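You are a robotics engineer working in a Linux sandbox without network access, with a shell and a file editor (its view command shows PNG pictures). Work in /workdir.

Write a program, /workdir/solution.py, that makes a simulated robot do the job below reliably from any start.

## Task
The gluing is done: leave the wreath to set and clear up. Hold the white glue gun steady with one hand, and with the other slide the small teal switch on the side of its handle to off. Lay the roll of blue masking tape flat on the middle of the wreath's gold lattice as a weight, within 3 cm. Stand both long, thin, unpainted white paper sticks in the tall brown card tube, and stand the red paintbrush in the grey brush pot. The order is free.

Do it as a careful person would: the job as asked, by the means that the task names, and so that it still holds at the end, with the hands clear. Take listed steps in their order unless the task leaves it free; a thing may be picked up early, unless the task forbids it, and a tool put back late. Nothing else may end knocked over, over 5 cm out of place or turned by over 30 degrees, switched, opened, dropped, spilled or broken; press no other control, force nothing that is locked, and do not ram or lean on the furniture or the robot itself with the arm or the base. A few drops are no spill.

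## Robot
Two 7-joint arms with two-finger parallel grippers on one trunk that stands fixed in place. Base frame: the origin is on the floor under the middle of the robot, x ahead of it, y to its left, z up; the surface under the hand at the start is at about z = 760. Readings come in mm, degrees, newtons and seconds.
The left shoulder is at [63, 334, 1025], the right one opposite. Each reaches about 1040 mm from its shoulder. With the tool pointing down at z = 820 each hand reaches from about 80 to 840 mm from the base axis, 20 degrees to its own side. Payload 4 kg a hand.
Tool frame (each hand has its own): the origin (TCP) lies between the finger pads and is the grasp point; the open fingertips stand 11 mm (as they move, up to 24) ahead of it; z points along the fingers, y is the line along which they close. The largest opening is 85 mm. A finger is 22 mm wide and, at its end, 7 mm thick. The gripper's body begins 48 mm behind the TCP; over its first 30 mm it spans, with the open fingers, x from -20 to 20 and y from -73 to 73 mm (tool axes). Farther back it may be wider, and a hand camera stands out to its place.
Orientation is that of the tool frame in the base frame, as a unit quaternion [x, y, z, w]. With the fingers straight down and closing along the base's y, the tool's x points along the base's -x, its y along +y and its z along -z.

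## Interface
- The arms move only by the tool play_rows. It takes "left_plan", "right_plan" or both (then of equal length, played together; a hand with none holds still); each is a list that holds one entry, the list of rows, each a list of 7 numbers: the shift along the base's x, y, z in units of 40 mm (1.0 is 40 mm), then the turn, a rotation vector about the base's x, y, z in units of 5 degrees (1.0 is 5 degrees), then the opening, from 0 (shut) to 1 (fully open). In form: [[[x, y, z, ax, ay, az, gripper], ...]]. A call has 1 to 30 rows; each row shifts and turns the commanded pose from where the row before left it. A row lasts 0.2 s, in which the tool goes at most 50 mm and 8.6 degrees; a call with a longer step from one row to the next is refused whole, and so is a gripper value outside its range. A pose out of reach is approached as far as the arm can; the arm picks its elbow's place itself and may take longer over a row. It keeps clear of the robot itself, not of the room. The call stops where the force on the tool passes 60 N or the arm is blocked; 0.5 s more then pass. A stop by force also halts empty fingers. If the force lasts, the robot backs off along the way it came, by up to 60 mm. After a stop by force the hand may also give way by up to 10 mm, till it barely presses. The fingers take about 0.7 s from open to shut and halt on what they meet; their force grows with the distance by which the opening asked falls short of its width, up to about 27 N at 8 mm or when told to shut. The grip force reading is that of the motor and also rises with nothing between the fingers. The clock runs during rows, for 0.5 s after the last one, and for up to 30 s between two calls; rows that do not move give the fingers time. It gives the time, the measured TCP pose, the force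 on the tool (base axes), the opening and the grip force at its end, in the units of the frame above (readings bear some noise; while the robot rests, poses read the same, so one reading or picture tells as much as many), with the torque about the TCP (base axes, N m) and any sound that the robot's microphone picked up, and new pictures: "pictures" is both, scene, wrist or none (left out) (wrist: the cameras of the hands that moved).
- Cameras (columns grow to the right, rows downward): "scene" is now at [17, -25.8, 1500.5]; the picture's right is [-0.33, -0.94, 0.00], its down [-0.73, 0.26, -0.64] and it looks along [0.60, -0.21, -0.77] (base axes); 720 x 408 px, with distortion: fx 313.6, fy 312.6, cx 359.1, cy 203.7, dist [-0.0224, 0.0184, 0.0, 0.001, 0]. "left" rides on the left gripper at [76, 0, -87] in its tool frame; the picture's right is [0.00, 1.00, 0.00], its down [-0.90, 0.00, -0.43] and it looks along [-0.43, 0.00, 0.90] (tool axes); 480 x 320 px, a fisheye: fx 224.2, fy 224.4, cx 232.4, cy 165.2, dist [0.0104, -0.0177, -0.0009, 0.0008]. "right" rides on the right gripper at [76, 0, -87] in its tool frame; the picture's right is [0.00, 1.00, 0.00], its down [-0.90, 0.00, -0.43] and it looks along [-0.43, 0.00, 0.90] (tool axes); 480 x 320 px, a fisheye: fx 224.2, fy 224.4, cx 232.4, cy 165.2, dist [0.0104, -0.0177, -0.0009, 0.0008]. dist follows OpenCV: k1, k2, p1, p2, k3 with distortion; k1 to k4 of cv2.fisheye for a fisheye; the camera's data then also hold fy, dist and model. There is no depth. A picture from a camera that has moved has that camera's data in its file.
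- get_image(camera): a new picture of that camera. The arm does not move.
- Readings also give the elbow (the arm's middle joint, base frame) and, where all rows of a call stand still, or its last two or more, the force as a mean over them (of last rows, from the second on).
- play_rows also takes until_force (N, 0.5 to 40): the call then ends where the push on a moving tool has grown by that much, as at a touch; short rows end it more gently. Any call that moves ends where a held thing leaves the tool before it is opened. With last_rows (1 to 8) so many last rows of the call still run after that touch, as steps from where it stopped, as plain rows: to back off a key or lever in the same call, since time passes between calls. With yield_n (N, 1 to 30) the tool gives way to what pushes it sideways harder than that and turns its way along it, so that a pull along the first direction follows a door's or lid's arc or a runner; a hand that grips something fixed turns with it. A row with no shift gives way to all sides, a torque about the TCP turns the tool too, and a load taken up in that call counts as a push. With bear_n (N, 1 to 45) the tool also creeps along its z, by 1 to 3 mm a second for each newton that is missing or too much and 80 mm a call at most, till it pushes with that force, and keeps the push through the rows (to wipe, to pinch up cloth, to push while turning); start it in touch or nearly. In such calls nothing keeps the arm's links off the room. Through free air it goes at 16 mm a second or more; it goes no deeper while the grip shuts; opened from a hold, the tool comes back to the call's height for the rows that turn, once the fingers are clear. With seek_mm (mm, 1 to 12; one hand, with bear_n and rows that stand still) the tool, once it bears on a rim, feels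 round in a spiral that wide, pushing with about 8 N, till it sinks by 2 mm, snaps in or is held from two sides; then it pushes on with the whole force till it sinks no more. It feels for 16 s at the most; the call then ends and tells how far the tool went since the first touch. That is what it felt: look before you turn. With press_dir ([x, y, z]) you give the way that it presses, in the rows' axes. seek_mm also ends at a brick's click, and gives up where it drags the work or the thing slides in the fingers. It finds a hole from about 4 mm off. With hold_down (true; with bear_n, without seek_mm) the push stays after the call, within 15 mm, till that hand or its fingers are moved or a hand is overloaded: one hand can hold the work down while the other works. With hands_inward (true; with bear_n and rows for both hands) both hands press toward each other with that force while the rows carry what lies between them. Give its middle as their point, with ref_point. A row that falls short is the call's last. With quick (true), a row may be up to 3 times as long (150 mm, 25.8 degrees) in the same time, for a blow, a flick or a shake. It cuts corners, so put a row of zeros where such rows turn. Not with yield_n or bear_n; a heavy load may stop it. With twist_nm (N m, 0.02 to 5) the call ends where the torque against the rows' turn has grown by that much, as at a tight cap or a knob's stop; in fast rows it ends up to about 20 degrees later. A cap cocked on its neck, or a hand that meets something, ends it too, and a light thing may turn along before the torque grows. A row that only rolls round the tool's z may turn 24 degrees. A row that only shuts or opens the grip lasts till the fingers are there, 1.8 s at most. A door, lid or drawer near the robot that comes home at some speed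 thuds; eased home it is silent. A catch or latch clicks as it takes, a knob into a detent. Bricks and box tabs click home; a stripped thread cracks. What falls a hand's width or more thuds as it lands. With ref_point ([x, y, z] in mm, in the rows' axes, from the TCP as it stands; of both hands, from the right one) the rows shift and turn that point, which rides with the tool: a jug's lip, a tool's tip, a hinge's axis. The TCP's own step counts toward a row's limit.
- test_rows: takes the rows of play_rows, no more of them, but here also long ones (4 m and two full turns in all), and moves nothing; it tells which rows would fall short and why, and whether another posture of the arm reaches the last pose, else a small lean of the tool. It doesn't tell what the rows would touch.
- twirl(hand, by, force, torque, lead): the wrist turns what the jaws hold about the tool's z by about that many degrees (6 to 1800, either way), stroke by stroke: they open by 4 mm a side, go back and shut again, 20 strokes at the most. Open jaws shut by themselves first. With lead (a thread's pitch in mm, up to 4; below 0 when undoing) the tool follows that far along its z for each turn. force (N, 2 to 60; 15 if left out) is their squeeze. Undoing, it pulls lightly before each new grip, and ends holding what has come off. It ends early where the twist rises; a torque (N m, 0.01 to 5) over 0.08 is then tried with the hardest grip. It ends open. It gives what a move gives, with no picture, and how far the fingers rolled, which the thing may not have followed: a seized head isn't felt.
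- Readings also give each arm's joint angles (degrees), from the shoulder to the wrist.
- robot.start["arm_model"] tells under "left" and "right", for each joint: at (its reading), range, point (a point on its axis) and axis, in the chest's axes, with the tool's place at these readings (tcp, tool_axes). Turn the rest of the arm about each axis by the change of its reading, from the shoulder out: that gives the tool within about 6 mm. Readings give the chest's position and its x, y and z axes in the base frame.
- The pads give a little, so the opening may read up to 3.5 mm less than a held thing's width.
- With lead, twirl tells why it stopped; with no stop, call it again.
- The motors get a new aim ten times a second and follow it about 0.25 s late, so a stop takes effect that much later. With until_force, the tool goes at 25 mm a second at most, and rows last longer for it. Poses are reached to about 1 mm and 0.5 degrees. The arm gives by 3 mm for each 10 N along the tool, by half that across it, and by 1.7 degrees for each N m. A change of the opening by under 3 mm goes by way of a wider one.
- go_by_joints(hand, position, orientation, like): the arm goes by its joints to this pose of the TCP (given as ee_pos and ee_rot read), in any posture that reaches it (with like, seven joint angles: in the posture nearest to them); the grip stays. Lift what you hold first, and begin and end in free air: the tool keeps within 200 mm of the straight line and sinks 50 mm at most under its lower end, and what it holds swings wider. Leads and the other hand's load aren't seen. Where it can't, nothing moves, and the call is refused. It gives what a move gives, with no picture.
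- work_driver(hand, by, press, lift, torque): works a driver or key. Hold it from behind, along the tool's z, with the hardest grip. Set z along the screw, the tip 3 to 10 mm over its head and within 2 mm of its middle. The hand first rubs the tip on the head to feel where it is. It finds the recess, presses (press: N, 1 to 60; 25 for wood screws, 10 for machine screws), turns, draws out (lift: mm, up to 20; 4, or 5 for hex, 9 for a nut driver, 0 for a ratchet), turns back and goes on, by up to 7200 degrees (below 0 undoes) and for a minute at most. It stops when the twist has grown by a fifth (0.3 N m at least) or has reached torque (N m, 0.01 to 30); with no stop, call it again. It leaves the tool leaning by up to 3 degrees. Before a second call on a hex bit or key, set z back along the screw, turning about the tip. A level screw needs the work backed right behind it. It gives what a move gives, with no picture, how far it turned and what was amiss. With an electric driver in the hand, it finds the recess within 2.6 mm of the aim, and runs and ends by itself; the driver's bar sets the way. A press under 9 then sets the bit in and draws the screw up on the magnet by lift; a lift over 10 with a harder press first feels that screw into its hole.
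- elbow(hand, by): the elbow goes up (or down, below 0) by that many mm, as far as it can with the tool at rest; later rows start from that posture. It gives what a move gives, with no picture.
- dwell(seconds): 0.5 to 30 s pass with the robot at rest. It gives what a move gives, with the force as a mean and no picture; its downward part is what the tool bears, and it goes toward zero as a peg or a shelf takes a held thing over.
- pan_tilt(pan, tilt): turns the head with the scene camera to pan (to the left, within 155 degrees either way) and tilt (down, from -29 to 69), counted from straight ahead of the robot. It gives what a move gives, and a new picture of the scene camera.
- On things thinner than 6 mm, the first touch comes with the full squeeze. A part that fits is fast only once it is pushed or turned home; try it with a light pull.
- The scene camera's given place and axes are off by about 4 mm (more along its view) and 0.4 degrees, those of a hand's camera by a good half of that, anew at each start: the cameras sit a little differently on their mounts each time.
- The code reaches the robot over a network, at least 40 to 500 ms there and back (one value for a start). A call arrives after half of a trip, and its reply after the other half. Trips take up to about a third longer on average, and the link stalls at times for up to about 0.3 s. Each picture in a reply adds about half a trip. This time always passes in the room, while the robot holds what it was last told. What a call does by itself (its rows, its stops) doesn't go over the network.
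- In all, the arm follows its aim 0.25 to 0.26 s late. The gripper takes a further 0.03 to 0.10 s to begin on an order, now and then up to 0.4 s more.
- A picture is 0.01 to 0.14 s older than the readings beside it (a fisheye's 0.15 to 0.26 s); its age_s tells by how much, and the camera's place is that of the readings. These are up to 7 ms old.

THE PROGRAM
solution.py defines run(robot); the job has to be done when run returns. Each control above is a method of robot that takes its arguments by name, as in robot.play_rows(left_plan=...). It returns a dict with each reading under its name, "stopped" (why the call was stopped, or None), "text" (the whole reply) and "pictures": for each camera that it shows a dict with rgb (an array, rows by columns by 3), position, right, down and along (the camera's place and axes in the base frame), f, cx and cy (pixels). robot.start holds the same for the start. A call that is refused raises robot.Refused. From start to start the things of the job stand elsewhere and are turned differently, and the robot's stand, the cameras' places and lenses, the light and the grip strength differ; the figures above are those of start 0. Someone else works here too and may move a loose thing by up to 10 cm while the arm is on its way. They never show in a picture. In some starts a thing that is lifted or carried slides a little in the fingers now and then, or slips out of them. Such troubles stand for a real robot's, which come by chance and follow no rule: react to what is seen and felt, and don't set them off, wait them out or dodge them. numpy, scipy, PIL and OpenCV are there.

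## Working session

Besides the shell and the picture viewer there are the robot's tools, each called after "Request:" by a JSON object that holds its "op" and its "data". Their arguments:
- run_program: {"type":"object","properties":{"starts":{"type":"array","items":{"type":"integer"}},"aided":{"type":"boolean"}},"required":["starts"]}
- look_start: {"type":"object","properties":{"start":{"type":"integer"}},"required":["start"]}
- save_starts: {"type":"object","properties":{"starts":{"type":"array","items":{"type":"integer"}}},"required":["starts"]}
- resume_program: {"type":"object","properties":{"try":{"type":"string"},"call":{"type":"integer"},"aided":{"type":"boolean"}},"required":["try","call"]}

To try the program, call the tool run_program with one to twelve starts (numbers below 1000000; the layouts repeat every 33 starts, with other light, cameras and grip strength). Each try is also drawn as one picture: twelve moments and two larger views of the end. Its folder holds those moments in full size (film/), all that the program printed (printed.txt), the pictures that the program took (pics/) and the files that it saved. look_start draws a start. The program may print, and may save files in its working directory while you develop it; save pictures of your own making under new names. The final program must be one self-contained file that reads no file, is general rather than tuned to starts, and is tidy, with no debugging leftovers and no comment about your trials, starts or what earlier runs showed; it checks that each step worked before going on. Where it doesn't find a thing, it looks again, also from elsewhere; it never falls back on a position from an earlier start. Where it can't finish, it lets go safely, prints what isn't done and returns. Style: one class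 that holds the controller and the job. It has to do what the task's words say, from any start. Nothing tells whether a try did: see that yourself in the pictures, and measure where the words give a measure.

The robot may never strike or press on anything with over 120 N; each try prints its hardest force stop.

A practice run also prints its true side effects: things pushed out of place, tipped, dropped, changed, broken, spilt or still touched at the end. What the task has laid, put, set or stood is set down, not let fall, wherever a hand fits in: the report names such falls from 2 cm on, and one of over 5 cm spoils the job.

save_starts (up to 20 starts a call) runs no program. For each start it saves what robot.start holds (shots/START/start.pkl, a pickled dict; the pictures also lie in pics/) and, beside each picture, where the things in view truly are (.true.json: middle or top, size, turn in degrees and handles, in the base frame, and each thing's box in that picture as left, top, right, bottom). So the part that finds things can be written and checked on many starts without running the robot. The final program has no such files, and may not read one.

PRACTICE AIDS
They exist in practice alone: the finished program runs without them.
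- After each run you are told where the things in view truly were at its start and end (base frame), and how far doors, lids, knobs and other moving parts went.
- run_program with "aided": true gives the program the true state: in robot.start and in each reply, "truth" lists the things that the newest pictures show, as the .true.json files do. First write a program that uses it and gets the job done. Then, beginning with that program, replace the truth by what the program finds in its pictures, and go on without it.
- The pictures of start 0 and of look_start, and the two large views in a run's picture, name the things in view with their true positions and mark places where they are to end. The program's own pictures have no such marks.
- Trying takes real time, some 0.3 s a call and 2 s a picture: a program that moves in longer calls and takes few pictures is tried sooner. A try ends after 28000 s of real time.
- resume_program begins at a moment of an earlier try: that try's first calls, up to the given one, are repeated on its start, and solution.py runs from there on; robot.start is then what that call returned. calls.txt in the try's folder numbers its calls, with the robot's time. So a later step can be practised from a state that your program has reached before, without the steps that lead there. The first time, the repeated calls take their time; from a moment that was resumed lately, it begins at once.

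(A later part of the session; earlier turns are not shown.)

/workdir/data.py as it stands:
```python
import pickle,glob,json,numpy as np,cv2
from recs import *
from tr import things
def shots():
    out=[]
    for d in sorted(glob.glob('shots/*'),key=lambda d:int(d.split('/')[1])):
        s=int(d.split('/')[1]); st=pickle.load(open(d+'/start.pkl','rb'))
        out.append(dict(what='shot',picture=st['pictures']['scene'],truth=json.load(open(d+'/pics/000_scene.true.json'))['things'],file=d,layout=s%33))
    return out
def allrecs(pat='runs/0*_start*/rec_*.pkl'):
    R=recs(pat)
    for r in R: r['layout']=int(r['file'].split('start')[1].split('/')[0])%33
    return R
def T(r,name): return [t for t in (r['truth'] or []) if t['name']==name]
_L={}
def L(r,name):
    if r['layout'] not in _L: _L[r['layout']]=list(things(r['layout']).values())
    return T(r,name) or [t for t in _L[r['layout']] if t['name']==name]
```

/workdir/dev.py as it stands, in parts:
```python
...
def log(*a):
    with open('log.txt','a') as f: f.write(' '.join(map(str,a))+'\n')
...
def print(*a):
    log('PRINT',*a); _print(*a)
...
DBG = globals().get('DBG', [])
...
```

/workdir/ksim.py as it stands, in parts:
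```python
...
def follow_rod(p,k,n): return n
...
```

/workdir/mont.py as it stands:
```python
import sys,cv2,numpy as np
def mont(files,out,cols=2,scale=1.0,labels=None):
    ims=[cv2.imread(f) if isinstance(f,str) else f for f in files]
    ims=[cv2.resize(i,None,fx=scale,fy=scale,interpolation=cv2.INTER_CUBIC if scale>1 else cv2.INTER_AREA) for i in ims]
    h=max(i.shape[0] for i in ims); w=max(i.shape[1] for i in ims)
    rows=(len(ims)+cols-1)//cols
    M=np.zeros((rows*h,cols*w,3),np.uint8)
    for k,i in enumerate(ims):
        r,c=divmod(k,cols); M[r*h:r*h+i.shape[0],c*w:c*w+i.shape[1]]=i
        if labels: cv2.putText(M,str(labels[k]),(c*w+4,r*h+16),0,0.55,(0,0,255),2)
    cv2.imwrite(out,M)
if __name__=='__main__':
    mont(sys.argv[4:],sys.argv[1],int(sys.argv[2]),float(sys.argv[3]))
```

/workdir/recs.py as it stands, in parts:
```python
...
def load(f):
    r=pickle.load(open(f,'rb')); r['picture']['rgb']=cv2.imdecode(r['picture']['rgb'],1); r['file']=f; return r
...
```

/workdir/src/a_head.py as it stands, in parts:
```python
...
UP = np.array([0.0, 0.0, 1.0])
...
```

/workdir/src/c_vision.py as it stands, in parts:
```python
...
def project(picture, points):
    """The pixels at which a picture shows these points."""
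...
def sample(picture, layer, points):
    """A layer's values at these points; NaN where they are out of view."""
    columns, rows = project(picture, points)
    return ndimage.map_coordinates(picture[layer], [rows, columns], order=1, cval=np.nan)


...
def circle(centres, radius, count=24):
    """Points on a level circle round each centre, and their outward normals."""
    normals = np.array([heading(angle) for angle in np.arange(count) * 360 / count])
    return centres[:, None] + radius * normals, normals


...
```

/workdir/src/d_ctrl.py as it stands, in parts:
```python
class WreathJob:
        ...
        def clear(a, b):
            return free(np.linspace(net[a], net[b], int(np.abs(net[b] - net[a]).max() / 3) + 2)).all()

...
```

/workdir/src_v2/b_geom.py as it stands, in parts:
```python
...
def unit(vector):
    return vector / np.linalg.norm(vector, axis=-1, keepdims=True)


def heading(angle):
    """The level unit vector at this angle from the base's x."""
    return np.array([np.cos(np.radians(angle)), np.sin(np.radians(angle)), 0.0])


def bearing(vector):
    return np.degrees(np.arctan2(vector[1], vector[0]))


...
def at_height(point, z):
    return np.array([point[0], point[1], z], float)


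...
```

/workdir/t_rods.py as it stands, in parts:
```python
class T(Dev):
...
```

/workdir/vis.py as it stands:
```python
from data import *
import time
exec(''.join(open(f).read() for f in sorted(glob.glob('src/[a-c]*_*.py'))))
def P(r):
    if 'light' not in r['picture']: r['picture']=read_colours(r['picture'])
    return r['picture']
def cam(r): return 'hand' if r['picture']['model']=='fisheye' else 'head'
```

Request:
{"op": "run_program", "data": {"starts": [50,53,54,56], "aided": true}}

```text
start 50: the program ran to its end; ended at 291 s after 139 calls; force stops 0; side effects: none; picture: runs/012_start50/film.png
truly, at the start (base frame, mm): glue gun middle [578.0, 286.0, 779.0], turned -89.0 degrees; masking tape middle [688.0, -287.0, 772.0], turned -177.0 degrees; lattice top [784.0, 12.0, 788.0], turned -90.0 degrees; unpainted paper stick middle [389.0, 14.0, 763.0], turned 72.0 degrees; tall card tube middle [435.0, -331.0, 870.0], turned 150.0 degrees; unpainted paper stick middle [300.0, -79.0, 763.0], turned -91.0 degrees; art brush middle [538.0, 15.0, 765.0], turned 127.0 degrees; brush pot middle [355.0, 331.0, 809.0], turned -19.0 degrees
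truly, at the end (base frame, mm): glue gun middle [578.0, 286.0, 779.0], turned -89.0 degrees; masking tape middle [688.0, -287.0, 772.0], turned -177.0 degrees; lattice top [784.0, 12.0, 788.0], turned -90.0 degrees; unpainted paper stick middle [421.0, -359.0, 969.0], turned 85.0 degrees; tall card tube middle [435.0, -331.0, 870.0], turned 150.0 degrees; unpainted paper stick middle [427.0, -360.0, 966.0], turned -107.0 degrees; art brush middle [339.0, 355.0, 857.0], turned 128.0 degrees; brush pot middle [355.0, 331.0, 809.0], turned -19.0 degrees
truly, parts that move: first fern leaf middle turns from -60 (shut) to 60 (open) degrees: 0 at the start, 0 to 0 on the way, 0 at the end; first fern leaf tip turns from -60 (shut) to 60 (open) degrees: -0 at the start, -0 to -0 on the way, -0 at the end; second fern leaf tip turns from -60 (shut) to 60 (open) degrees: -0 at the start, -0 to -0 on the way, -0 at the end; second fern leaf middle turns from -60 (shut) to 60 (open) degrees: -0 at the start, -0 to -0 on the way, -0 at the end; third fern leaf middle turns from -60 (shut) to 60 (open) degrees: 0 at the start, 0 to 0 on the way, 0 at the end; glue gun trigger turns from 0 (shut) to 20 (open) degrees: -0 at the start, -0 to -0 on the way, -0 at the end; fourth tuft of red petals turns from -35 (shut) to 65 (open) degrees: 0 at the start, 0 to 0 on the way, 0 at the end; third tuft of red petals turns from -35 (shut) to 65 (open) degrees: 0 at the start, 0 to 0 on the way, 0 at the end

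start 53: the program ran to its end; ended at 269 s after 128 calls; force stops 0; side effects: none; picture: runs/012_start53/film.png
truly, at the start (base frame, mm): glue gun middle [678.0, 236.0, 779.0], turned -89.0 degrees; masking tape middle [817.0, -362.0, 772.0], turned 66.0 degrees; lattice top [884.0, -38.0, 788.0], turned -90.0 degrees; unpainted paper stick middle [451.0, -58.0, 763.0], turned -107.0 degrees; tall card tube middle [389.0, -496.0, 870.0], turned -35.0 degrees; unpainted paper stick middle [530.0, -100.0, 763.0], turned -90.0 degrees; art brush middle [604.0, -58.0, 765.0], turned -70.0 degrees; brush pot middle [431.0, 331.0, 809.0], turned 9.0 degrees
truly, at the end (base frame, mm): glue gun middle [678.0, 236.0, 779.0], turned -89.0 degrees; masking tape middle [817.0, -362.0, 772.0], turned 66.0 degrees; lattice top [884.0, -38.0, 788.0], turned -90.0 degrees; unpainted paper stick middle [406.0, -470.0, 969.0], turned -146.0 degrees; tall card tube middle [389.0, -496.0, 870.0], turned -35.0 degrees; unpainted paper stick middle [410.0, -474.0, 966.0], turned -138.0 degrees; art brush middle [436.0, 301.0, 857.0], turned -89.0 degrees; brush pot middle [431.0, 331.0, 809.0], turned 9.0 degrees
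truly, parts that move: fitted glue stick slides from 0 (shut) to 88 (open) mm: 22 at the start, 22 to 22 on the way, 22 at the end; glue gun trigger turns from 0 (shut) to 20 (open) degrees: -0 at the start, -0 to -0 on the way, -0 at the end; wire stand turns from 0 (shut) to 115 (open) degrees: 0 at the start, 0 to 0 on the way, 0 at the end; first fern leaf middle turns from -60 (shut) to 60 (open) degrees: 0 at the start, 0 to 0 on the way, 0 at the end; first fern leaf tip turns from -60 (shut) to 60 (open) degrees: -0 at the start, -0 to -0 on the way, -0 at the end; second fern leaf middle turns from -60 (shut) to 60 (open) degrees: -0 at the start, -0 to -0 on the way, -0 at the end; wire hanging loop turns from 0 (shut) to 120 (open) degrees: -0 at the start, -0 to -0 on the way, -0 at the end

start 54: the program ran to its end; ended at 245 s after 127 calls; force stops 0; side effects: none; picture: runs/012_start54/film.png
truly, at the start (base frame, mm): glue gun middle [678.0, 236.0, 779.0], turned -89.0 degrees; masking tape middle [861.0, -394.0, 772.0], turned -64.0 degrees; lattice top [884.0, -38.0, 788.0], turned -90.0 degrees; unpainted paper stick middle [397.0, 54.0, 763.0], turned 95.0 degrees; tall card tube middle [623.0, -586.0, 870.0], turned 103.0 degrees; unpainted paper stick middle [530.0, -100.0, 763.0], turned -90.0 degrees; art brush middle [639.0, -167.0, 765.0], turned 123.0 degrees; brush pot middle [461.0, 418.0, 809.0], turned 140.0 degrees
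truly, at the end (base frame, mm): glue gun middle [678.0, 236.0, 779.0], turned -89.0 degrees; masking tape middle [861.0, -394.0, 772.0], turned -64.0 degrees; lattice top [884.0, -38.0, 788.0], turned -90.0 degrees; unpainted paper stick middle [653.0, -574.0, 969.0], turned 41.0 degrees; tall card tube middle [623.0, -586.0, 870.0], turned 103.0 degrees; unpainted paper stick middle [647.0, -569.0, 965.0], turned -153.0 degrees; art brush middle [451.0, 446.0, 857.0], turned 103.0 degrees; brush pot middle [461.0, 418.0, 809.0], turned 140.0 degrees
truly, parts that move: first fern leaf middle turns from -60 (shut) to 60 (open) degrees: 0 at the start, 0 to 0 on the way, 0 at the end; first fern leaf tip turns from -60 (shut) to 60 (open) degrees: -0 at the start, -0 to -0 on the way, -0 at the end; second fern leaf middle turns from -60 (shut) to 60 (open) degrees: -0 at the start, -0 to -0 on the way, -0 at the end; second fern leaf tip turns from -60 (shut) to 60 (open) degrees: -0 at the start, -0 to -0 on the way, -0 at the end; fourth tuft of red petals turns from -35 (shut) to 65 (open) degrees: 0 at the start, 0 to 0 on the way, 0 at the end; fifth tuft of red petals turns from -35 (shut) to 65 (open) degrees: 0 at the start, 0 to 0 on the way, 0 at the end; glue gun trigger turns from 0 (shut) to 20 (open) degrees: -0 at the start, -0 to -0 on the way, -0 at the end; fitted glue stick slides from 0 (shut) to 88 (open) mm: 22 at the start, 22 to 22 on the way, 22 at the end

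start 56: the program ran to its end; ended at 508 s after 258 calls; force stops 0; side effects: none; picture: runs/012_start56/film.png
truly, at the start (base frame, mm): glue gun middle [628.0, 286.0, 779.0], turned -89.0 degrees; masking tape middle [822.0, -336.0, 772.0], turned -161.0 degrees; lattice top [834.0, 12.0, 788.0], turned -90.0 degrees; unpainted paper stick middle [366.0, -91.0, 763.0], turned 65.0 degrees; tall card tube middle [361.0, -359.0, 870.0], turned 164.0 degrees; unpainted paper stick middle [480.0, -50.0, 763.0], turned -90.0 degrees; art brush middle [524.0, -70.0, 765.0], turned 95.0 degrees; brush pot middle [416.0, 482.0, 809.0], turned 167.0 degrees
truly, at the end (base frame, mm): glue gun middle [628.0, 286.0, 779.0], turned -89.0 degrees; masking tape middle [822.0, -336.0, 772.0], turned -161.0 degrees; lattice top [834.0, 12.0, 788.0], turned -90.0 degrees; unpainted paper stick middle [362.0, -391.0, 969.0], turned 65.0 degrees; tall card tube middle [361.0, -359.0, 870.0], turned 164.0 degrees; unpainted paper stick middle [356.0, -389.0, 967.0], turned -110.0 degrees; art brush middle [411.0, 511.0, 857.0], turned 98.0 degrees; brush pot middle [416.0, 482.0, 809.0], turned 167.0 degrees
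truly, parts that move: first fern leaf tip turns from -60 (shut) to 60 (open) degrees: -0 at the start, -0 to -0 on the way, -0 at the end; first fern leaf middle turns from -60 (shut) to 60 (open) degrees: 0 at the start, 0 to 0 on the way, 0 at the end; second fern leaf tip turns from -60 (shut) to 60 (open) degrees: -0 at the start, -0 to -0 on the way, -0 at the end; second fern leaf middle turns from -60 (shut) to 60 (open) degrees: -0 at the start, -0 to -0 on the way, -0 at the end; third fern leaf middle turns from -60 (shut) to 60 (open) degrees: 0 at the start, 0 to 0 on the way, 0 at the end; fourth tuft of red petals turns from -35 (shut) to 65 (open) degrees: 0 at the start, 0 to 0 on the way, 0 at the end; fifth tuft of red petals turns from -35 (shut) to 65 (open) degrees: 0 at the start, 0 to 0 on the way, 0 at the end; glue gun trigger turns from 0 (shut) to 20 (open) degrees: -0 at the start, -0 to -0 on the way, -0 at the end
stand_rods: the stick is held at the wrong place
stand_rods: the stick is held at the wrong place
stand_rods: the stick is held at the wrong place
stand_rods: the stick is held at the wrong place
```

```bash
cd /workdir && grep "find_rods stick\|follow_rod stick\|held_top\|PRINT" runs/012_start56/log.txt | cut -c1-120; python3 - <<'E'
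from vis import *
from mont import mont
ims=[];lab=[]
for r in allrecs('runs/012_*/rec_*into*.pkl'):
    n='tall card tube' if 'stick' in r['what'] else 'brush pot'
    c=np.array(L(r,n)[0]['centre']); u,v=project(r['picture'],at_height(c,980 if 'stick' in r['what'] else 858)); im=cv2.copyMakeBorder(bgr(r),100,100,100,100,0)
    ims.append(im[int(v)+25:int(v)+175,int(u)+25:int(u)+175]); lab.append(r['file'][14:24])
mont(ims,'/tmp/v.png',6,1.6,lab)
E
```

```text
  ? 3 hand held_top  80.0 q
  ? 8 head find_rods stick [[276,-276],[456,89]] & [[477,-255],[486,153]] q 0.76 0.73
  ? 9 hand follow_rod stick [[472,155],[484,-253]] q 0.65
  ? 10 hand held_top  86.0 q
  ? 14 head find_rods stick [[278,-274],[458,92]] q 0.77
  ? 15 hand follow_rod stick [[460,115],[286,-254]] q 0.52
  ? 16 hand held_top  105.0 q
  ? 17 hand held_top  105.0 q
PRINT stand_rods: the stick is held at the wrong place
  ? 18 head find_rods stick [[274,-272],[455,93]] q 0.81
  ? 19 hand follow_rod stick [[459,118],[285,-251]] q 0.53
  ? 20 hand held_top  105.0 q
  ? 21 hand held_top  105.0 q
PRINT stand_rods: the stick is held at the wrong place
  ? 22 head find_rods stick [[272,-271],[452,95]] q 0.78
  ? 23 hand follow_rod stick [[420,69],[266,-309]] q 0.53
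  ? 24 hand follow_rod stick [[449,102],[275,-267]] q 0.42
  ? 25 hand follow_rod stick [[428,75],[267,-300]] q 0.52
  ? 26 hand held_top  60.0 q
  ? 27 hand held_top  60.0 q
PRINT stand_rods: the stick is held at the wrong place
  ? 28 head find_rods stick [[272,-271],[445,99]] q 0.81
  ? 29 hand follow_rod stick [[416,73],[270,-308]] q 0.50
  ? 30 hand held_top  53.0 q
  ? 31 hand held_top  53.0 q
PRINT stand_rods: the stick is held at the wrong place
  ? 32 head find_rods stick [[275,-274],[431,103]] q 0.81
  ? 33 hand follow_rod stick [[412,115],[289,-274]] q 0.51
  ? 34 hand held_top  91.0 q
  ? 38 head find_rods stick None q
```

View /tmp/v.png

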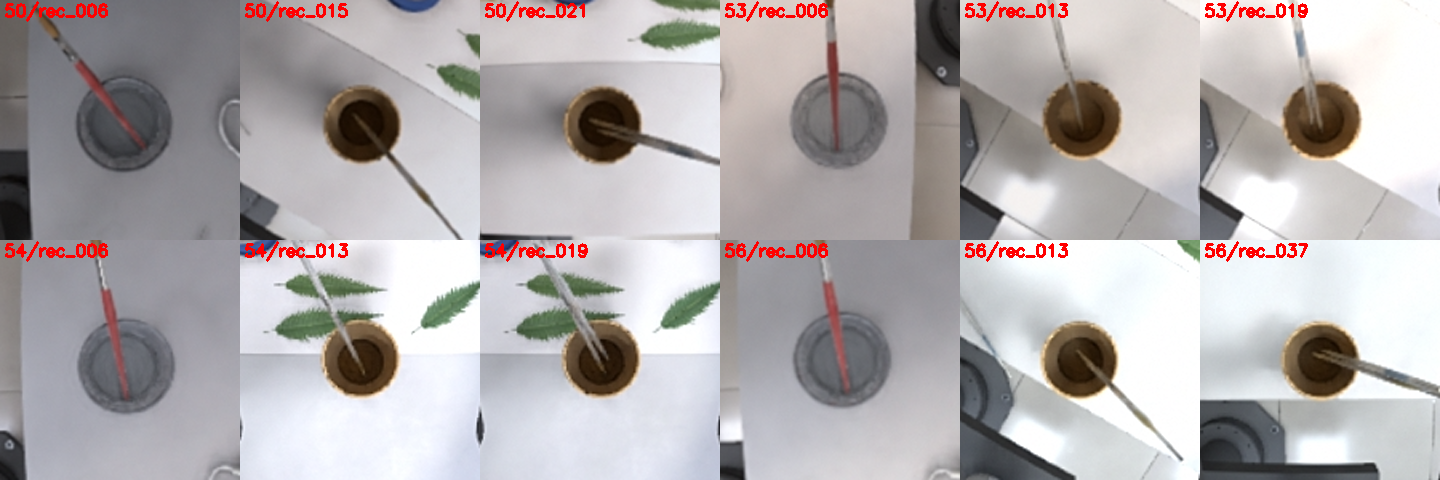

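```bash
cd /workdir && python3 - <<'E'
from vis import *
from mont import mont
ims=[];lab=[]
for n in (15,16,23,29,30,33):
    r=load(glob.glob('runs/012_start56/rec_%03d*'%n)[0]); im=bgr(r)
    t=[t for t in T(r,'unpainted paper stick') if t['centre'][2]<930 and t['centre'][1]>-200][0]
    e=np.array(t['centre'])+np.array([[-204],[204]])*heading(t['yaw']); u,v=project(r['picture'],e)
    for a,b in zip(u,v): cv2.circle(im,(int(a),int(b)),6,(0,0,255),1)
    ims.append(im[:260,90:390]); lab.append('%d %s'%(n,np.round(e[0][:2])))
mont(ims,'/tmp/v.png',3,1.4,lab)
E
```

```text
(no output)
```

View /tmp/v.png

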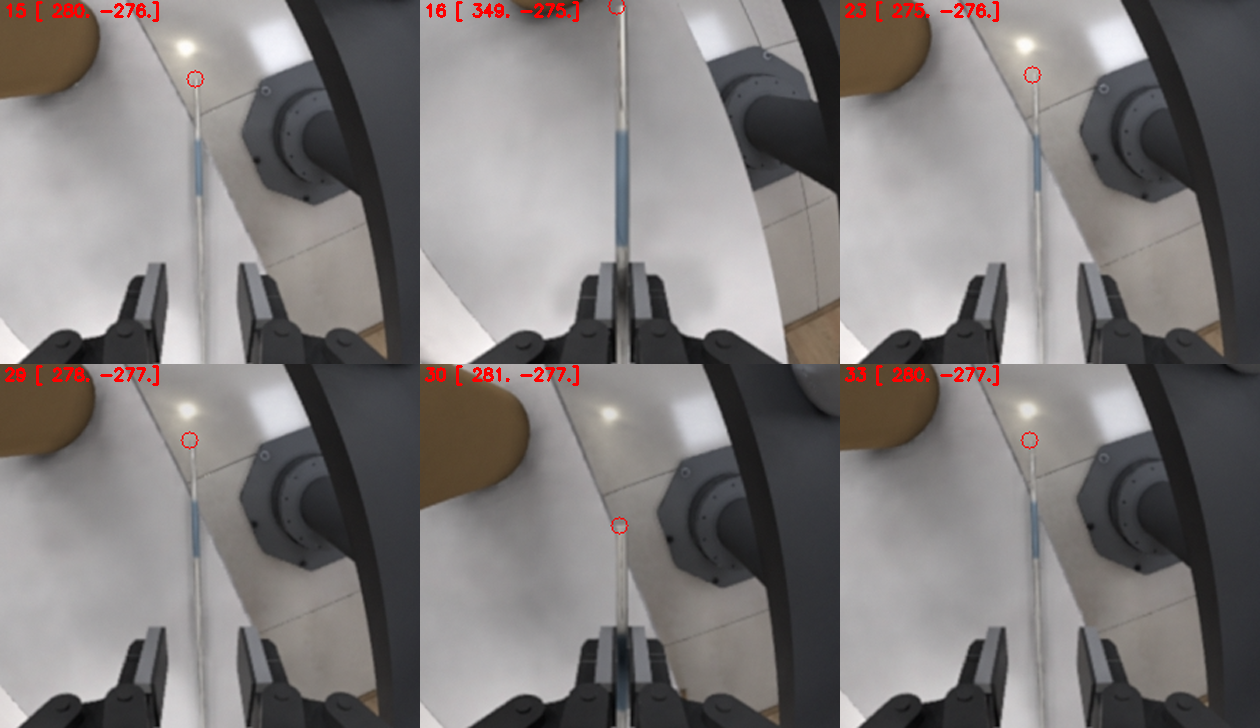

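```bash
cd /workdir && cat > ev12.py <<'E'
from vis import *
import sys
R=allrecs('runs/0*_start*/rec_*hover_stick.pkl')+allrecs('runs/0*_start*/rec_*follow_rod_stick.pkl')
cases=[]
for r in R:
    cam_p=np.array(r['picture']['position']); best=None
    for t in T(r,'unpainted paper stick'):
        if t['centre'][2]>800: continue
        e=np.array(t['centre'])+np.array([[-204],[204]])*heading(t['yaw'])
        for o in (1,-1):
            d=np.linalg.norm((e[::o][1]-cam_p)[:2])
            if best is None or d<best[0]: best=(d,e[::o])
    if best and best[0]<45: cases.append((r,best[1]))
def evaluate(f,tag=''):
    E=[]
    for r,e in cases:
        al=unit(e[1]-e[0]); sd=np.cross(UP,al)
        for da in (-25,25):
            DBG.clear(); x=f(P(r),'stick',at_height(e[0],763)*0+e+da*al+np.array([[-3],[5]])*sd)
            if x is None: E.append((99,99,99,DBG[0],r['file'])); continue
            g=x[0]+325*unit(x[1]-x[0])
            E.append(((x[1]-e[1])@al,(g-e[1])@sd,(bearing(x[1]-x[0])-bearing(al)+180)%360-180,DBG[0],r['file']))
    A=np.array([e[:4] for e in E]); print(tag,len(A),'along',np.percentile(A[:,0],[0,5,25,50,75,95,100]).round(0),'lat',np.percentile(np.abs(A[:,1]),[50,95,100]).round(1),'ang',np.percentile(np.abs(A[:,2]),[50,95,100]).round(1),'q',np.percentile(A[:,3],[0,10,50]).round(2))
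    return E
if __name__=='__main__':
    E=evaluate(follow_rod)
    print(sorted({(e[4][5:25],int(e[0])) for e in E if abs(e[0])>14}))
E
python3 ev12.py
```

```text
 84 along [-40. -25.  -0.   4.   7.  31.  62.] lat [ 2.2  4.5 32.9] ang [ 1.1  2.1 17.1] q [0.44 0.48 0.57]
[('010_start39/rec_025_', 61), ('010_start39/rec_034_', 19), ('010_start39/rec_034_', 21), ('010_start41/rec_030_', 61), ('012_start50/rec_009_', 59), ('012_start54/rec_009_', 16), ('012_start54/rec_009_', 19), ('012_start56/rec_015_', -21), ('012_start56/rec_019_', -39), ('012_start56/rec_019_', -25), ('012_start56/rec_023_', -40), ('012_start56/rec_023_', 32), ('012_start56/rec_025_', 26), ('012_start56/rec_025_', 27), ('012_start56/rec_029_', 28), ('012_start56/rec_029_', 32), ('012_start56/rec_033_', -31)]
```

```bash
cd /workdir && python3 - <<'E'
from ev12 import *
from mont import mont
ims=[]
for r,e in cases:
    if any(k in r['file'] for k in ('010_start39/rec_025','010_start39/rec_034','010_start41/rec_030','012_start50/rec_009','012_start54/rec_009')):
        im=bgr(r); u,v=project(r['picture'],e[1:]); cv2.circle(im,(int(u[0]),int(v[0])),7,(0,0,255),1); ims.append(im[:220,150:330])
mont(ims,'/tmp/v.png',5,1.5)
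E
```

```text
(no output)
```

View /tmp/v.png

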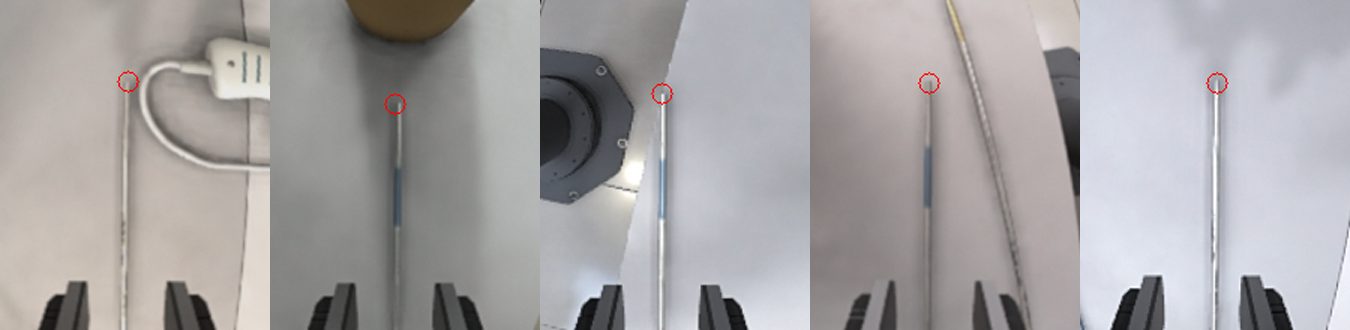

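```bash
cd /workdir && cat > ev13.py <<'E'
from ev12 import *
import vis
def line_end(picture,start,along,across,length,sig=2,box=11,lo=-0.8,hi=0.3,share=0.5):
    ahead, aside = np.arange(length), np.arange(-20.0, 20.1, 0.5)
    points = start + ahead[:,None,None]*along + aside[:,None]*across
    light = np.nan_to_num(sample(picture, "light", points))
    fine = ndimage.uniform_filter1d(np.abs(ndimage.gaussian_filter(light, (2.5, sig), order=(0, 2))), box) + 1e-5
    line = fine[:, np.argmax(fine[:30].mean(0) * (np.abs(aside) < 5))]
    between = np.percentile(fine, 35)**(1-share) * np.percentile(line[:30], 30)**share
    return ahead[np.argmax(np.cumsum(np.clip(np.log(line / between), lo, hi)))]
memo={}
def base(p,k,near,blue):
    key=(id(p),near.tobytes(),blue)
    if key not in memo:
        q={**p,'colour':p['colour']*blue}
        x=follow_rod(q,k,near); memo[key]=(x,DBG[0])
    DBG[:]=[memo[key][1]]; return memo[key][0]
for blue in (1,0.4,0):
    evaluate(lambda p,k,n: base(p,k,n,blue),'blue%s'%blue)
    for kw in ({},{'share':0.65},{'share':0.75},{'share':0.65,'lo':-1.2}):
        def f(p,k,n):
            x=base(p,k,n,blue)
            if x is None: return x
            al=unit(x[1]-x[0]); return x+al*(line_end(p,x[1]-120*al,al,np.cross(UP,al),180,**kw)-120)
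        E=evaluate(f,'   '+str(kw))
        print('        ',sorted({(e[4][7:9]+e[4][14:17]+e[4][21:24],int(e[0])) for e in E if abs(e[0])>14}))
E
python3 ev13.py | cut -c1-260
```

```text
blue1 84 along [-40. -25.  -0.   4.   7.  31.  62.] lat [ 2.2  4.5 32.9] ang [ 1.1  2.1 17.1] q [0.44 0.48 0.57]
   {} 84 along [-46. -12.  -0.   2.   3.   6.  64.] lat [ 2.2  4.9 31.4] ang [ 1.1  2.1 17.1] q [0.44 0.48 0.57]
         [('0_37/028', -30), ('0_40/031', -28), ('0_41/030', 31), ('2_50/009', 64), ('2_56/009', -45)]
   {'share': 0.65} 84 along [-55. -50. -12.  -1.   2.   5.  63.] lat [ 2.1  4.9 31.7] ang [ 1.1  2.1 17.1] q [0.44 0.48 0.57]
         [('0_37/022', -29), ('0_37/028', -55), ('0_37/028', -35), ('0_37/031', -30), ('0_37/031', -29), ('0_40/031', -53), ('0_40/031', -52), ('0_41/030', 21), ('0_46/029', -49), ('2_50/009', 63), ('2_54/015', -29), ('2_56/009', -48), ('2_56/009', -46), ('9_3
   {'share': 0.75} 84 along [-60. -55. -45.  -3.   1.   3.  63.] lat [ 1.9  4.8 31.7] ang [ 1.1  2.1 17.1] q [0.44 0.48 0.57]
         [('0_37/022', -54), ('0_37/028', -60), ('0_37/028', -55), ('0_37/031', -33), ('0_37/031', -31), ('0_40/031', -54), ('0_41/023', -17), ('0_41/023', -15), ('0_44/032', -22), ('0_45/025', -20), ('0_45/031', -52), ('0_46/029', -54), ('0_46/029', -46), ('0
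   {'share': 0.65, 'lo': -1.2} 84 along [-55. -50. -12.  -1.   2.   5.  63.] lat [ 2.1  4.9 31.7] ang [ 1.1  2.1 17.1] q [0.44 0.48 0.57]
         [('0_37/022', -29), ('0_37/028', -55), ('0_37/028', -35), ('0_37/031', -30), ('0_37/031', -29), ('0_40/031', -53), ('0_40/031', -52), ('0_41/030', 21), ('0_46/029', -49), ('2_50/009', 63), ('2_54/015', -29), ('2_56/009', -48), ('2_56/009', -46), ('9_3
blue0.4 84 along [-26.  -6.   1.   4.   8.  32.  62.] lat [ 1.9  3.3 33.9] ang [ 0.9  2.1 16.1] q [0.45 0.49 0.58]
   {} 84 along [-30.  -9.   0.   2.   4.   6.  64.] lat [ 1.9  3.4 31.7] ang [ 0.9  2.1 16.1] q [0.45 0.49 0.58]
         [('0_37/028', -30), ('0_40/031', -28), ('2_50/009', 64), ('9_39/029', -18)]
   {'share': 0.65} 84 along [-55. -47.  -6.   0.   2.   5.  63.] lat [ 1.8  3.7 31.9] ang [ 0.9  2.1 16.1] q [0.45 0.49 0.58]
         [('0_37/022', -29), ('0_37/028', -55), ('0_37/028', -35), ('0_37/031', -30), ('0_37/031', -29), ('0_40/031', -53), ('0_40/031', -52), ('2_50/009', 63), ('2_54/015', -29), ('2_56/009', -46), ('2_56/009', -45), ('9_37/044', -51), ('9_37/050', -45), ('9_
   {'share': 0.75} 84 along [-60. -55. -19.  -2.   1.   4.  63.] lat [ 1.8  3.8 31.9] ang [ 0.9  2.1 16.1] q [0.45 0.49 0.58]
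         [('0_37/022', -54), ('0_37/028', -60), ('0_37/028', -55), ('0_37/031', -33), ('0_37/031', -31), ('0_40/031', -54), ('0_41/023', -17), ('0_41/023', -15), ('0_45/025', -20), ('0_45/031', -52), ('2_50/009', 63), ('2_50/011', -53), ('2_54/015', -45), ('2_
   {'share': 0.65, 'lo': -1.2} 84 along [-55. -47.  -6.   0.   2.   5.  63.] lat [ 1.8  3.7 31.9] ang [ 0.9  2.1 16.1] q [0.45 0.49 0.58]
         [('0_37/022', -29), ('0_37/028', -55), ('0_37/028', -35), ('0_37/031', -30), ('0_37/031', -29), ('0_40/031', -53), ('0_40/031', -52), ('2_50/009', 63), ('2_54/015', -29), ('2_56/009', -46), ('2_56/009', -45), ('9_37/044', -51), ('9_37/050', -45), ('9_
blue0 84 along [-26.  -6.   1.   4.   8.  32.  62.] lat [ 1.9  3.3 33.9] ang [ 0.9  2.1 16.1] q [0.45 0.49 0.58]
   {} 84 along [-30.  -9.   0.   2.   4.   6.  64.] lat [ 1.9  3.4 31.7] ang [ 0.9  2.1 16.1] q [0.45 0.49 0.58]
         [('0_37/028', -30), ('0_40/031', -28), ('2_50/009', 64), ('9_39/029', -18)]
   {'share': 0.65} 84 along [-55. -47.  -6.   0.   2.   5.  63.] lat [ 1.8  3.7 31.9] ang [ 0.9  2.1 16.1] q [0.45 0.49 0.58]
         [('0_37/022', -29), ('0_37/028', -55), ('0_37/028', -35), ('0_37/031', -30), ('0_37/031', -29), ('0_40/031', -53), ('0_40/031', -52), ('2_50/009', 63), ('2_54/015', -29), ('2_56/009', -46), ('2_56/009', -45), ('9_37/044', -51), ('9_37/050', -45), ('9_
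   {'share': 0.75} 84 along [-60. -55. -19.  -2.   1.   4.  63.] lat [ 1.8  3.8 31.9] ang [ 0.9  2.1 16.1] q [0.45 0.49 0.58]
         [('0_37/022', -54), ('0_37/028', -60), ('0_37/028', -55), ('0_37/031', -33), ('0_37/031', -31), ('0_40/031', -54), ('0_41/023', -17), ('0_41/023', -15), ('0_45/025', -20), ('0_45/031', -52), ('2_50/009', 63), ('2_50/011', -53), ('2_54/015', -45), ('2_
   {'share': 0.65, 'lo': -1.2} 84 along [-55. -47.  -6.   0.   2.   5.  63.] lat [ 1.8  3.7 31.9] ang [ 0.9  2.1 16.1] q [0.45 0.49 0.58]
         [('0_37/022', -29), ('0_37/028', -55), ('0_37/028', -35), ('0_37/031', -30), ('0_37/031', -29), ('0_40/031', -53), ('0_40/031', -52), ('2_50/009', 63), ('2_54/015', -29), ('2_56/009', -46), ('2_56/009', -45), ('9_37/044', -51), ('9_37/050', -45), ('9_
```

```bash
cd /workdir && wc -l src/*.py && cat mk.sh && cat src/a_head.py src/b_geom.py src/bb_shapes.py
```

```text
   65 src/a_head.py
  119 src/b_geom.py
   75 src/bb_shapes.py
  164 src/c_vision.py
  209 src/cc_find.py
  267 src/d_ctrl.py
  455 src/e_job.py
 1354 total
#!/bin/bash
cd /workdir; cat $(ls src/[a-y]*_*.py | LC_ALL=C sort) dev.py $1 > solution.py; python3 -m py_compile solution.py
"""Clear up after gluing a wreath: switch the glue gun off, weight the lattice with the tape,
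stand the red brush in its pot and the two paper sticks in the card tube.

Lengths are in mm and angles in degrees, in the robot's base frame. A pose is a pair of a position
and a matrix whose columns are the tool's axes.
"""
import functools
import itertools

import cv2
import numpy as np
from scipy import ndimage
from scipy.sparse import csgraph
from scipy.spatial import distance
from scipy.spatial.transform import Rotation

HANDS = ("left", "right")
UP = np.array([0.0, 0.0, 1.0])
LEVEL = np.eye(3)[:2]
TABLE = 760.0

# The arms and hands.
UPPER_ARM, FOREARM, WRIST_TO_TCP = 421.0, 314.4, 309.5
FULL_OPENING, EMPTY = 85.0, 1.5         # fingers that are closer than EMPTY hold nothing
FINGERTIP = 24.0                      # how far the shut fingertips stand ahead of the TCP
FINGER_WIDTH = 22.0
HAND_CAMERA = np.array([76.0, 0.0, -87.0])
LINK_BALLS = [(1, 3, 7, 54.0), (3, 5, 6, 52.0), (5, 6, 3, 48.0)]    # joint, joint, balls, radius
HAND_BALLS = np.array([                                             # x, y, z, radius in the tool frame
    [0, 0, -108, 44], [0, 20, -66, 24], [0, -20, -66, 24], [78, 0, -92, 24], [-46, 0, -92, 31],
    [55, 25, -155, 30], [55, -25, -155, 30]], float)
NO_BALLS = np.empty((0, 4))
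JOINT_MARGIN = 6.0

LEG_LIMITS = np.array([35, 30, 45, 35, 60, 45, 100.0])               # the most a joint turns in one leg
TRAVEL_GAP = 35.0
SIDE_LIMIT, FRONT_LIMIT, CEILING = 950.0, 1050.0, 1620.0
JARS = np.array([770.0, 440.0, TABLE + 190])           # the corner of the room that jars and bottles take up
HEAD = np.array([0.0, 0.0, 1500.0])
TRUNK_BALLS = np.array([[0, 0, z, 60] for z in range(760, 1440, 50)] + [[*HEAD, 140]], float)

# The things of the job.
SWITCH_TOP = TABLE + 34.5
SWITCH_TRAVEL = 7.0
HANDLE_GRIP = np.array([-71.0, 16.0, TABLE + 23])     # from the switch, in the gun's frame
HANDLE_BEARING = -13.0                                # up the handle, in the gun's frame
TRIGGER = np.array([[15, -25], [-15, -13], [-38, -18], [-38, -30], [-10, -32], [8, -45], [15, -45]], float)
TRIGGER_TOP, TRIGGER_DEPTH = TABLE + 24, 12.0
CONE, LAMP = np.array([32.0, -119.0, TABLE + 22]), np.array([38.0, -20.0, TABLE + 39])
NOZZLE = np.array([[32.0, -98.0, TABLE + 19], [31.0, -122.0, TABLE + 19]])
TAPE_OUTER, TAPE_INNER, TAPE_HEIGHT = 56.0, 38.0, 25.0
LATTICE_TOP, WREATH_RADIUS = TABLE + 28, 158.5
HOLDER_RADIUS = 40.0
HOLDER_HEIGHT = {"tube": 220.0, "pot": 98.0}
ROD_DEPTH = 20.5                                      # how far ahead of the TCP a held rod lies
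# held: from the foot to the grip; foot, lean: how far behind the holder's middle it is set, and how steeply;
# clear: the least score of a sure match from close by
RODS = {
    "brush": {"count": 1, "length": 225.0, "radius": 4.5, "held": 150.0, "holder": "pot",
              "foot": 18.0, "lean": 21.0, "clear": 0.9, "layer": "red", "contrast": 0.9, "shows": (-95, 55)},
    "stick": {"count": 2, "length": 408.0, "radius": 3.0, "held": 325.0, "holder": "tube",
              "foot": 14.0, "lean": 7.5, "clear": 0.35, "layer": "light", "contrast": 0.06, "shows": (5, 180)},
}
TINTS = {"tan": (0.16, -0.33), "blue": (-0.25, 0.36), "teal": (-0.26, 0.02), "red": (0.42, -0.02)}   # log r/g, log b/g
REACH = ((150.0, 1100.0), (-820.0, 820.0))

# ---------------------------------------------------------------- geometry

def unit(vector):
    return vector / np.linalg.norm(vector, axis=-1, keepdims=True)


def heading(angle):
    """The level unit vector at this angle from the base's x."""
    return np.array([np.cos(np.radians(angle)), np.sin(np.radians(angle)), 0.0])


def bearing(vector):
    return np.degrees(np.arctan2(vector[1], vector[0]))


def turn(axis, angle):
    return Rotation.from_rotvec(np.radians(angle) * np.asarray(axis, float)).as_matrix()


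def at_height(point, z):
    return np.array([point[0], point[1], z], float)


def tool_axes(camera_side, lean=0.0):
    """Fingers down, the hand camera toward camera_side; then the fingers lean toward that side."""
    x = heading(camera_side)
    y = np.cross(-UP, x)
    return turn(y, lean) @ np.column_stack([x, y, -UP])


def shifted(pose, shift):
    return pose[0] + shift, pose[1]


def finger_balls(opening):
    """Balls over both fingers and their links, which draw back as they open."""
    share = opening / FULL_OPENING
    tip, half = FINGERTIP - 13 * share ** 3, opening / 2
    joint, knuckle = np.array([half + 20, tip - 51]), np.array([51 + 7 * share, -63 - 24 * share])
    outline = [(half + 2, tip - 11, 13), (half + 7, tip - 32, 15), (*joint, 16), (*(joint + knuckle) / 2, 16),
               (*knuckle, 16)]
    return np.array([[0, side * y, z, radius] for side in (1, -1) for y, z, radius in outline])


def hand_balls(opening):
    return np.vstack([HAND_BALLS, finger_balls(opening)])


def rod_balls(start, end, radius):
    count = int(np.linalg.norm(end - start) / radius) + 2
    return np.column_stack([np.linspace(start, end, count), np.full(count, radius)])


def cross_matrix(v):
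    return np.array([[0, -v[2], v[1]], [v[2], 0, -v[0]], [-v[1], v[0], 0]])


def forward(arm, joints):
    """For rows of joint angles: each joint's point and axis, the TCP and the tool's axes."""
    joints = np.atleast_2d(joints)
    spin = np.tile(np.eye(3), (len(joints), 1, 1))
    shift = np.tile(arm["chest"], (len(joints), 1))
    points, axes = [], []
    for point, axis, angle in zip(arm["point"], unit(arm["axis"]), np.radians(joints - arm["at"]).T):
        points.append(spin @ point + shift)
        axes.append(spin @ axis)
        k = cross_matrix(axis)
        spin = spin @ (np.eye(3) + np.sin(angle)[:, None, None] * k + (1 - np.cos(angle))[:, None, None] * (k @ k))
        shift = points[-1] - spin @ point
    return np.stack(points, 1), np.stack(axes, 1), spin @ arm["tcp"] + shift, spin @ arm["tool_axes"].T


def converge(arm, joints, position, axes, rounds=6):
    """Take rows of joint angles to their poses by the least motion; also tells which got there."""
    for done in range(rounds + 1):
        points, hinges, tcp, tool = forward(arm, joints)
        twist = Rotation.from_matrix(axes @ tool.transpose(0, 2, 1)).as_rotvec()
        error = np.hstack([(position - tcp) / 300, twist])
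        if done == rounds:
            return joints, np.linalg.norm(error, axis=1) < 0.003
        jacobian = np.concatenate([np.cross(hinges, tcp[:, None] - points) / 300, hinges], 2)
        normal = jacobian.transpose(0, 2, 1) @ jacobian + 1e-3 * np.eye(6)
        step = np.degrees(jacobian @ np.linalg.solve(normal, error[..., None]))[..., 0]
        joints = joints + step / np.maximum(1, np.abs(step).max(1, keepdims=True) / 20)


def postures(arm, pose):
    """Rough joint angles for a pose, for elbows all the way from inward over up to outward."""
    points, hinges, _, straight_tool = (part[0] for part in forward(arm, np.zeros(7)))
    sense = np.sign(hinges.sum(1))
    span = pose[0] - WRIST_TO_TCP * pose[1][:, 2] - points[1]
    length = np.linalg.norm(span)
    if not 250 < length < UPPER_ARM + FOREARM - 4:
        return np.empty((0, 7))
    along = (UPPER_ARM ** 2 - FOREARM ** 2 + length ** 2) / (2 * length)
    side = unit(np.cross(span, UP))
    swivel = np.radians(np.arange(-82.0, 83.0, 15.0))[:, None]
    out = np.cos(swivel) * unit(np.cross(side, span)) + np.sin(swivel) * side
    elbow = along * unit(span) + np.sqrt(UPPER_ARM ** 2 - along ** 2) * out
    upper, fore = unit(elbow), unit(span - elbow)
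    hinge = unit(np.cross(upper, fore))
    upper_frame, fore_frame = (np.stack([np.cross(hinge, link), hinge, link], 2) for link in (upper, fore))
    wrist = fore_frame.transpose(0, 2, 1) @ pose[1] @ straight_tool.T
    joints = np.column_stack([Rotation.from_matrix(upper_frame).as_euler("ZYZ", degrees=True),
                              np.degrees(np.arccos((upper * fore).sum(1))),
                              Rotation.from_matrix(wrist).as_euler("ZYZ", degrees=True)])
    flipped = joints * [1, 1, 1, 1, 1, -1, 1] + [0, 0, 0, 0, 180, 0, 180]
    return (np.vstack([joints, flipped]) * sense + 180) % 360 - 180


def arm_balls(arm, joints, carried):
    """Balls that cover the arm's links, then those carried in the tool frame: centres and radii."""
    points, _, tcp, tool = forward(arm, joints)
    centres = [np.linspace(points[:, a], points[:, b], count + 1, axis=1)[:, 1:] for a, b, count, _ in LINK_BALLS]
    centres.append(tcp[:, None] + carried[:, :3] @ tool.transpose(0, 2, 1))
    radii = [np.full(count, radius) for _, _, count, radius in LINK_BALLS] + [carried[:, 3]]
    return np.concatenate(centres, 1), np.concatenate(radii)



def on_gun(gun, spot):
    """A spot given in the gun's frame: from the switch toward the barrel, away from the nozzle, and its z."""
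    return at_height(gun["switch"], 0) + turn(UP, gun["angle"]) @ spot


def handle_path(gun, flip, lean, roll):
    """The way to a grip on the end of the gun's handle, leaning and rolled away from the other hand."""
    up_handle = gun["angle"] + HANDLE_BEARING
    axes = turn(heading(up_handle), -roll) @ tool_axes(up_handle + 180 * flip, -lean if flip else lean)
    tips_below = np.abs(axes[2]) @ [FINGER_WIDTH / 2, 26, FINGERTIP - 1]
    grip = at_height(on_gun(gun, HANDLE_GRIP), TABLE + 3 + tips_below)
    return [(grip - back * axes[:, 2], axes) for back in (110, 50, 0)]


def switch_path(gun, skew, lean):
    """The way of the shut fingertips' lower edge to just above the handle, and on over the switch."""
    axes = tool_axes(gun["angle"] + 90 - skew, lean)
    return [(on_gun(gun, [0, along, SWITCH_TOP + 6]) - axes @ [-FINGER_WIDTH / 2, 0, FINGERTIP + back], axes)
            for along, back in ((-10, 65), (-10, 0), (8, 0))]


def tape_pinch(centre, facing, lean, side):
    """The pose that pinches the wall of the roll lying on centre, on its left (side 1) or right (-1)."""
    axes = tool_axes(facing, lean)
    wall = (TAPE_OUTER + TAPE_INNER) / 2 - 2
    lowest_edge = centre + 5 * UP + side * wall * heading(facing + 90) + (lean - 38) / 2.5 * heading(facing)
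    return lowest_edge - axes @ [-FINGER_WIDTH / 2, 0, FINGERTIP], axes


def way_down(pose, height):
    return [shifted(pose, share * height * UP) for share in (1, 0.5, 0)]


def pick_path(rod, held):
    """The way down to a lying rod (foot, top), this far from its foot, with the hand camera toward its top."""
    along = unit(rod[1] - rod[0])
    return way_down((at_height(rod[0] + held * along, TABLE + FINGERTIP), tool_axes(bearing(along))), 120)


def stand_path(kind, centre, facing, swing, others):
    """The way of a held rod into its holder, ending with the hand drawn back.

    swing is the angle by which it has turned in the fingers.
    The rod goes in upright, beside any that is there already, and is then leaned away from the hand.
    """
    spec, depth = RODS[kind], HOLDER_HEIGHT[RODS[kind]["holder"]]
    if others:
        aside = heading(others[0] + 90)
        entry = centre + 12 * aside * (-1 if aside @ heading(facing) > 0 else 1)
        foot, last_lean = entry, spec["lean"] / 2
    else:
        entry, foot, last_lean = centre, centre - spec["foot"] * heading(facing), spec["lean"]
    path = []
    for spot, rise, lean in ((entry, depth + 45, 0), (entry, depth - 35, 0), (entry, 45, 0),
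                             (foot, 30, last_lean), (foot, 0, last_lean)):
        along_rod = tool_axes(facing, 90 - lean)[:, 0]
        axes = tool_axes(facing, 90 - lean + swing)
        path.append((spot + rise * UP + spec["held"] * along_rod - ROD_DEPTH * axes[:, 2], axes))
    return path + [shifted(path[-1], 25 * UP - 70 * heading(facing))]


def resting_rod(kind, centre, facing):
    """Both ends of the part of a rod that stands out of its holder, leaning toward facing."""
    spec = RODS[kind]
    foot = centre - (spec["foot"] + 6) * heading(facing)
    rim = centre + (HOLDER_RADIUS - 6) * heading(facing) + HOLDER_HEIGHT[spec["holder"]] * UP
    return rim, foot + spec["length"] * unit(rim - foot)


def held_rod(kind, held, swing=0.0):
    """Balls round a rod that is held this far from its foot, in the tool frame."""
    along = turn([0, 1, 0], -swing)[:, 0]
    return rod_balls(*(ROD_DEPTH * UP + end * along for end in (-held, RODS[kind]["length"] - held)), 12)
```

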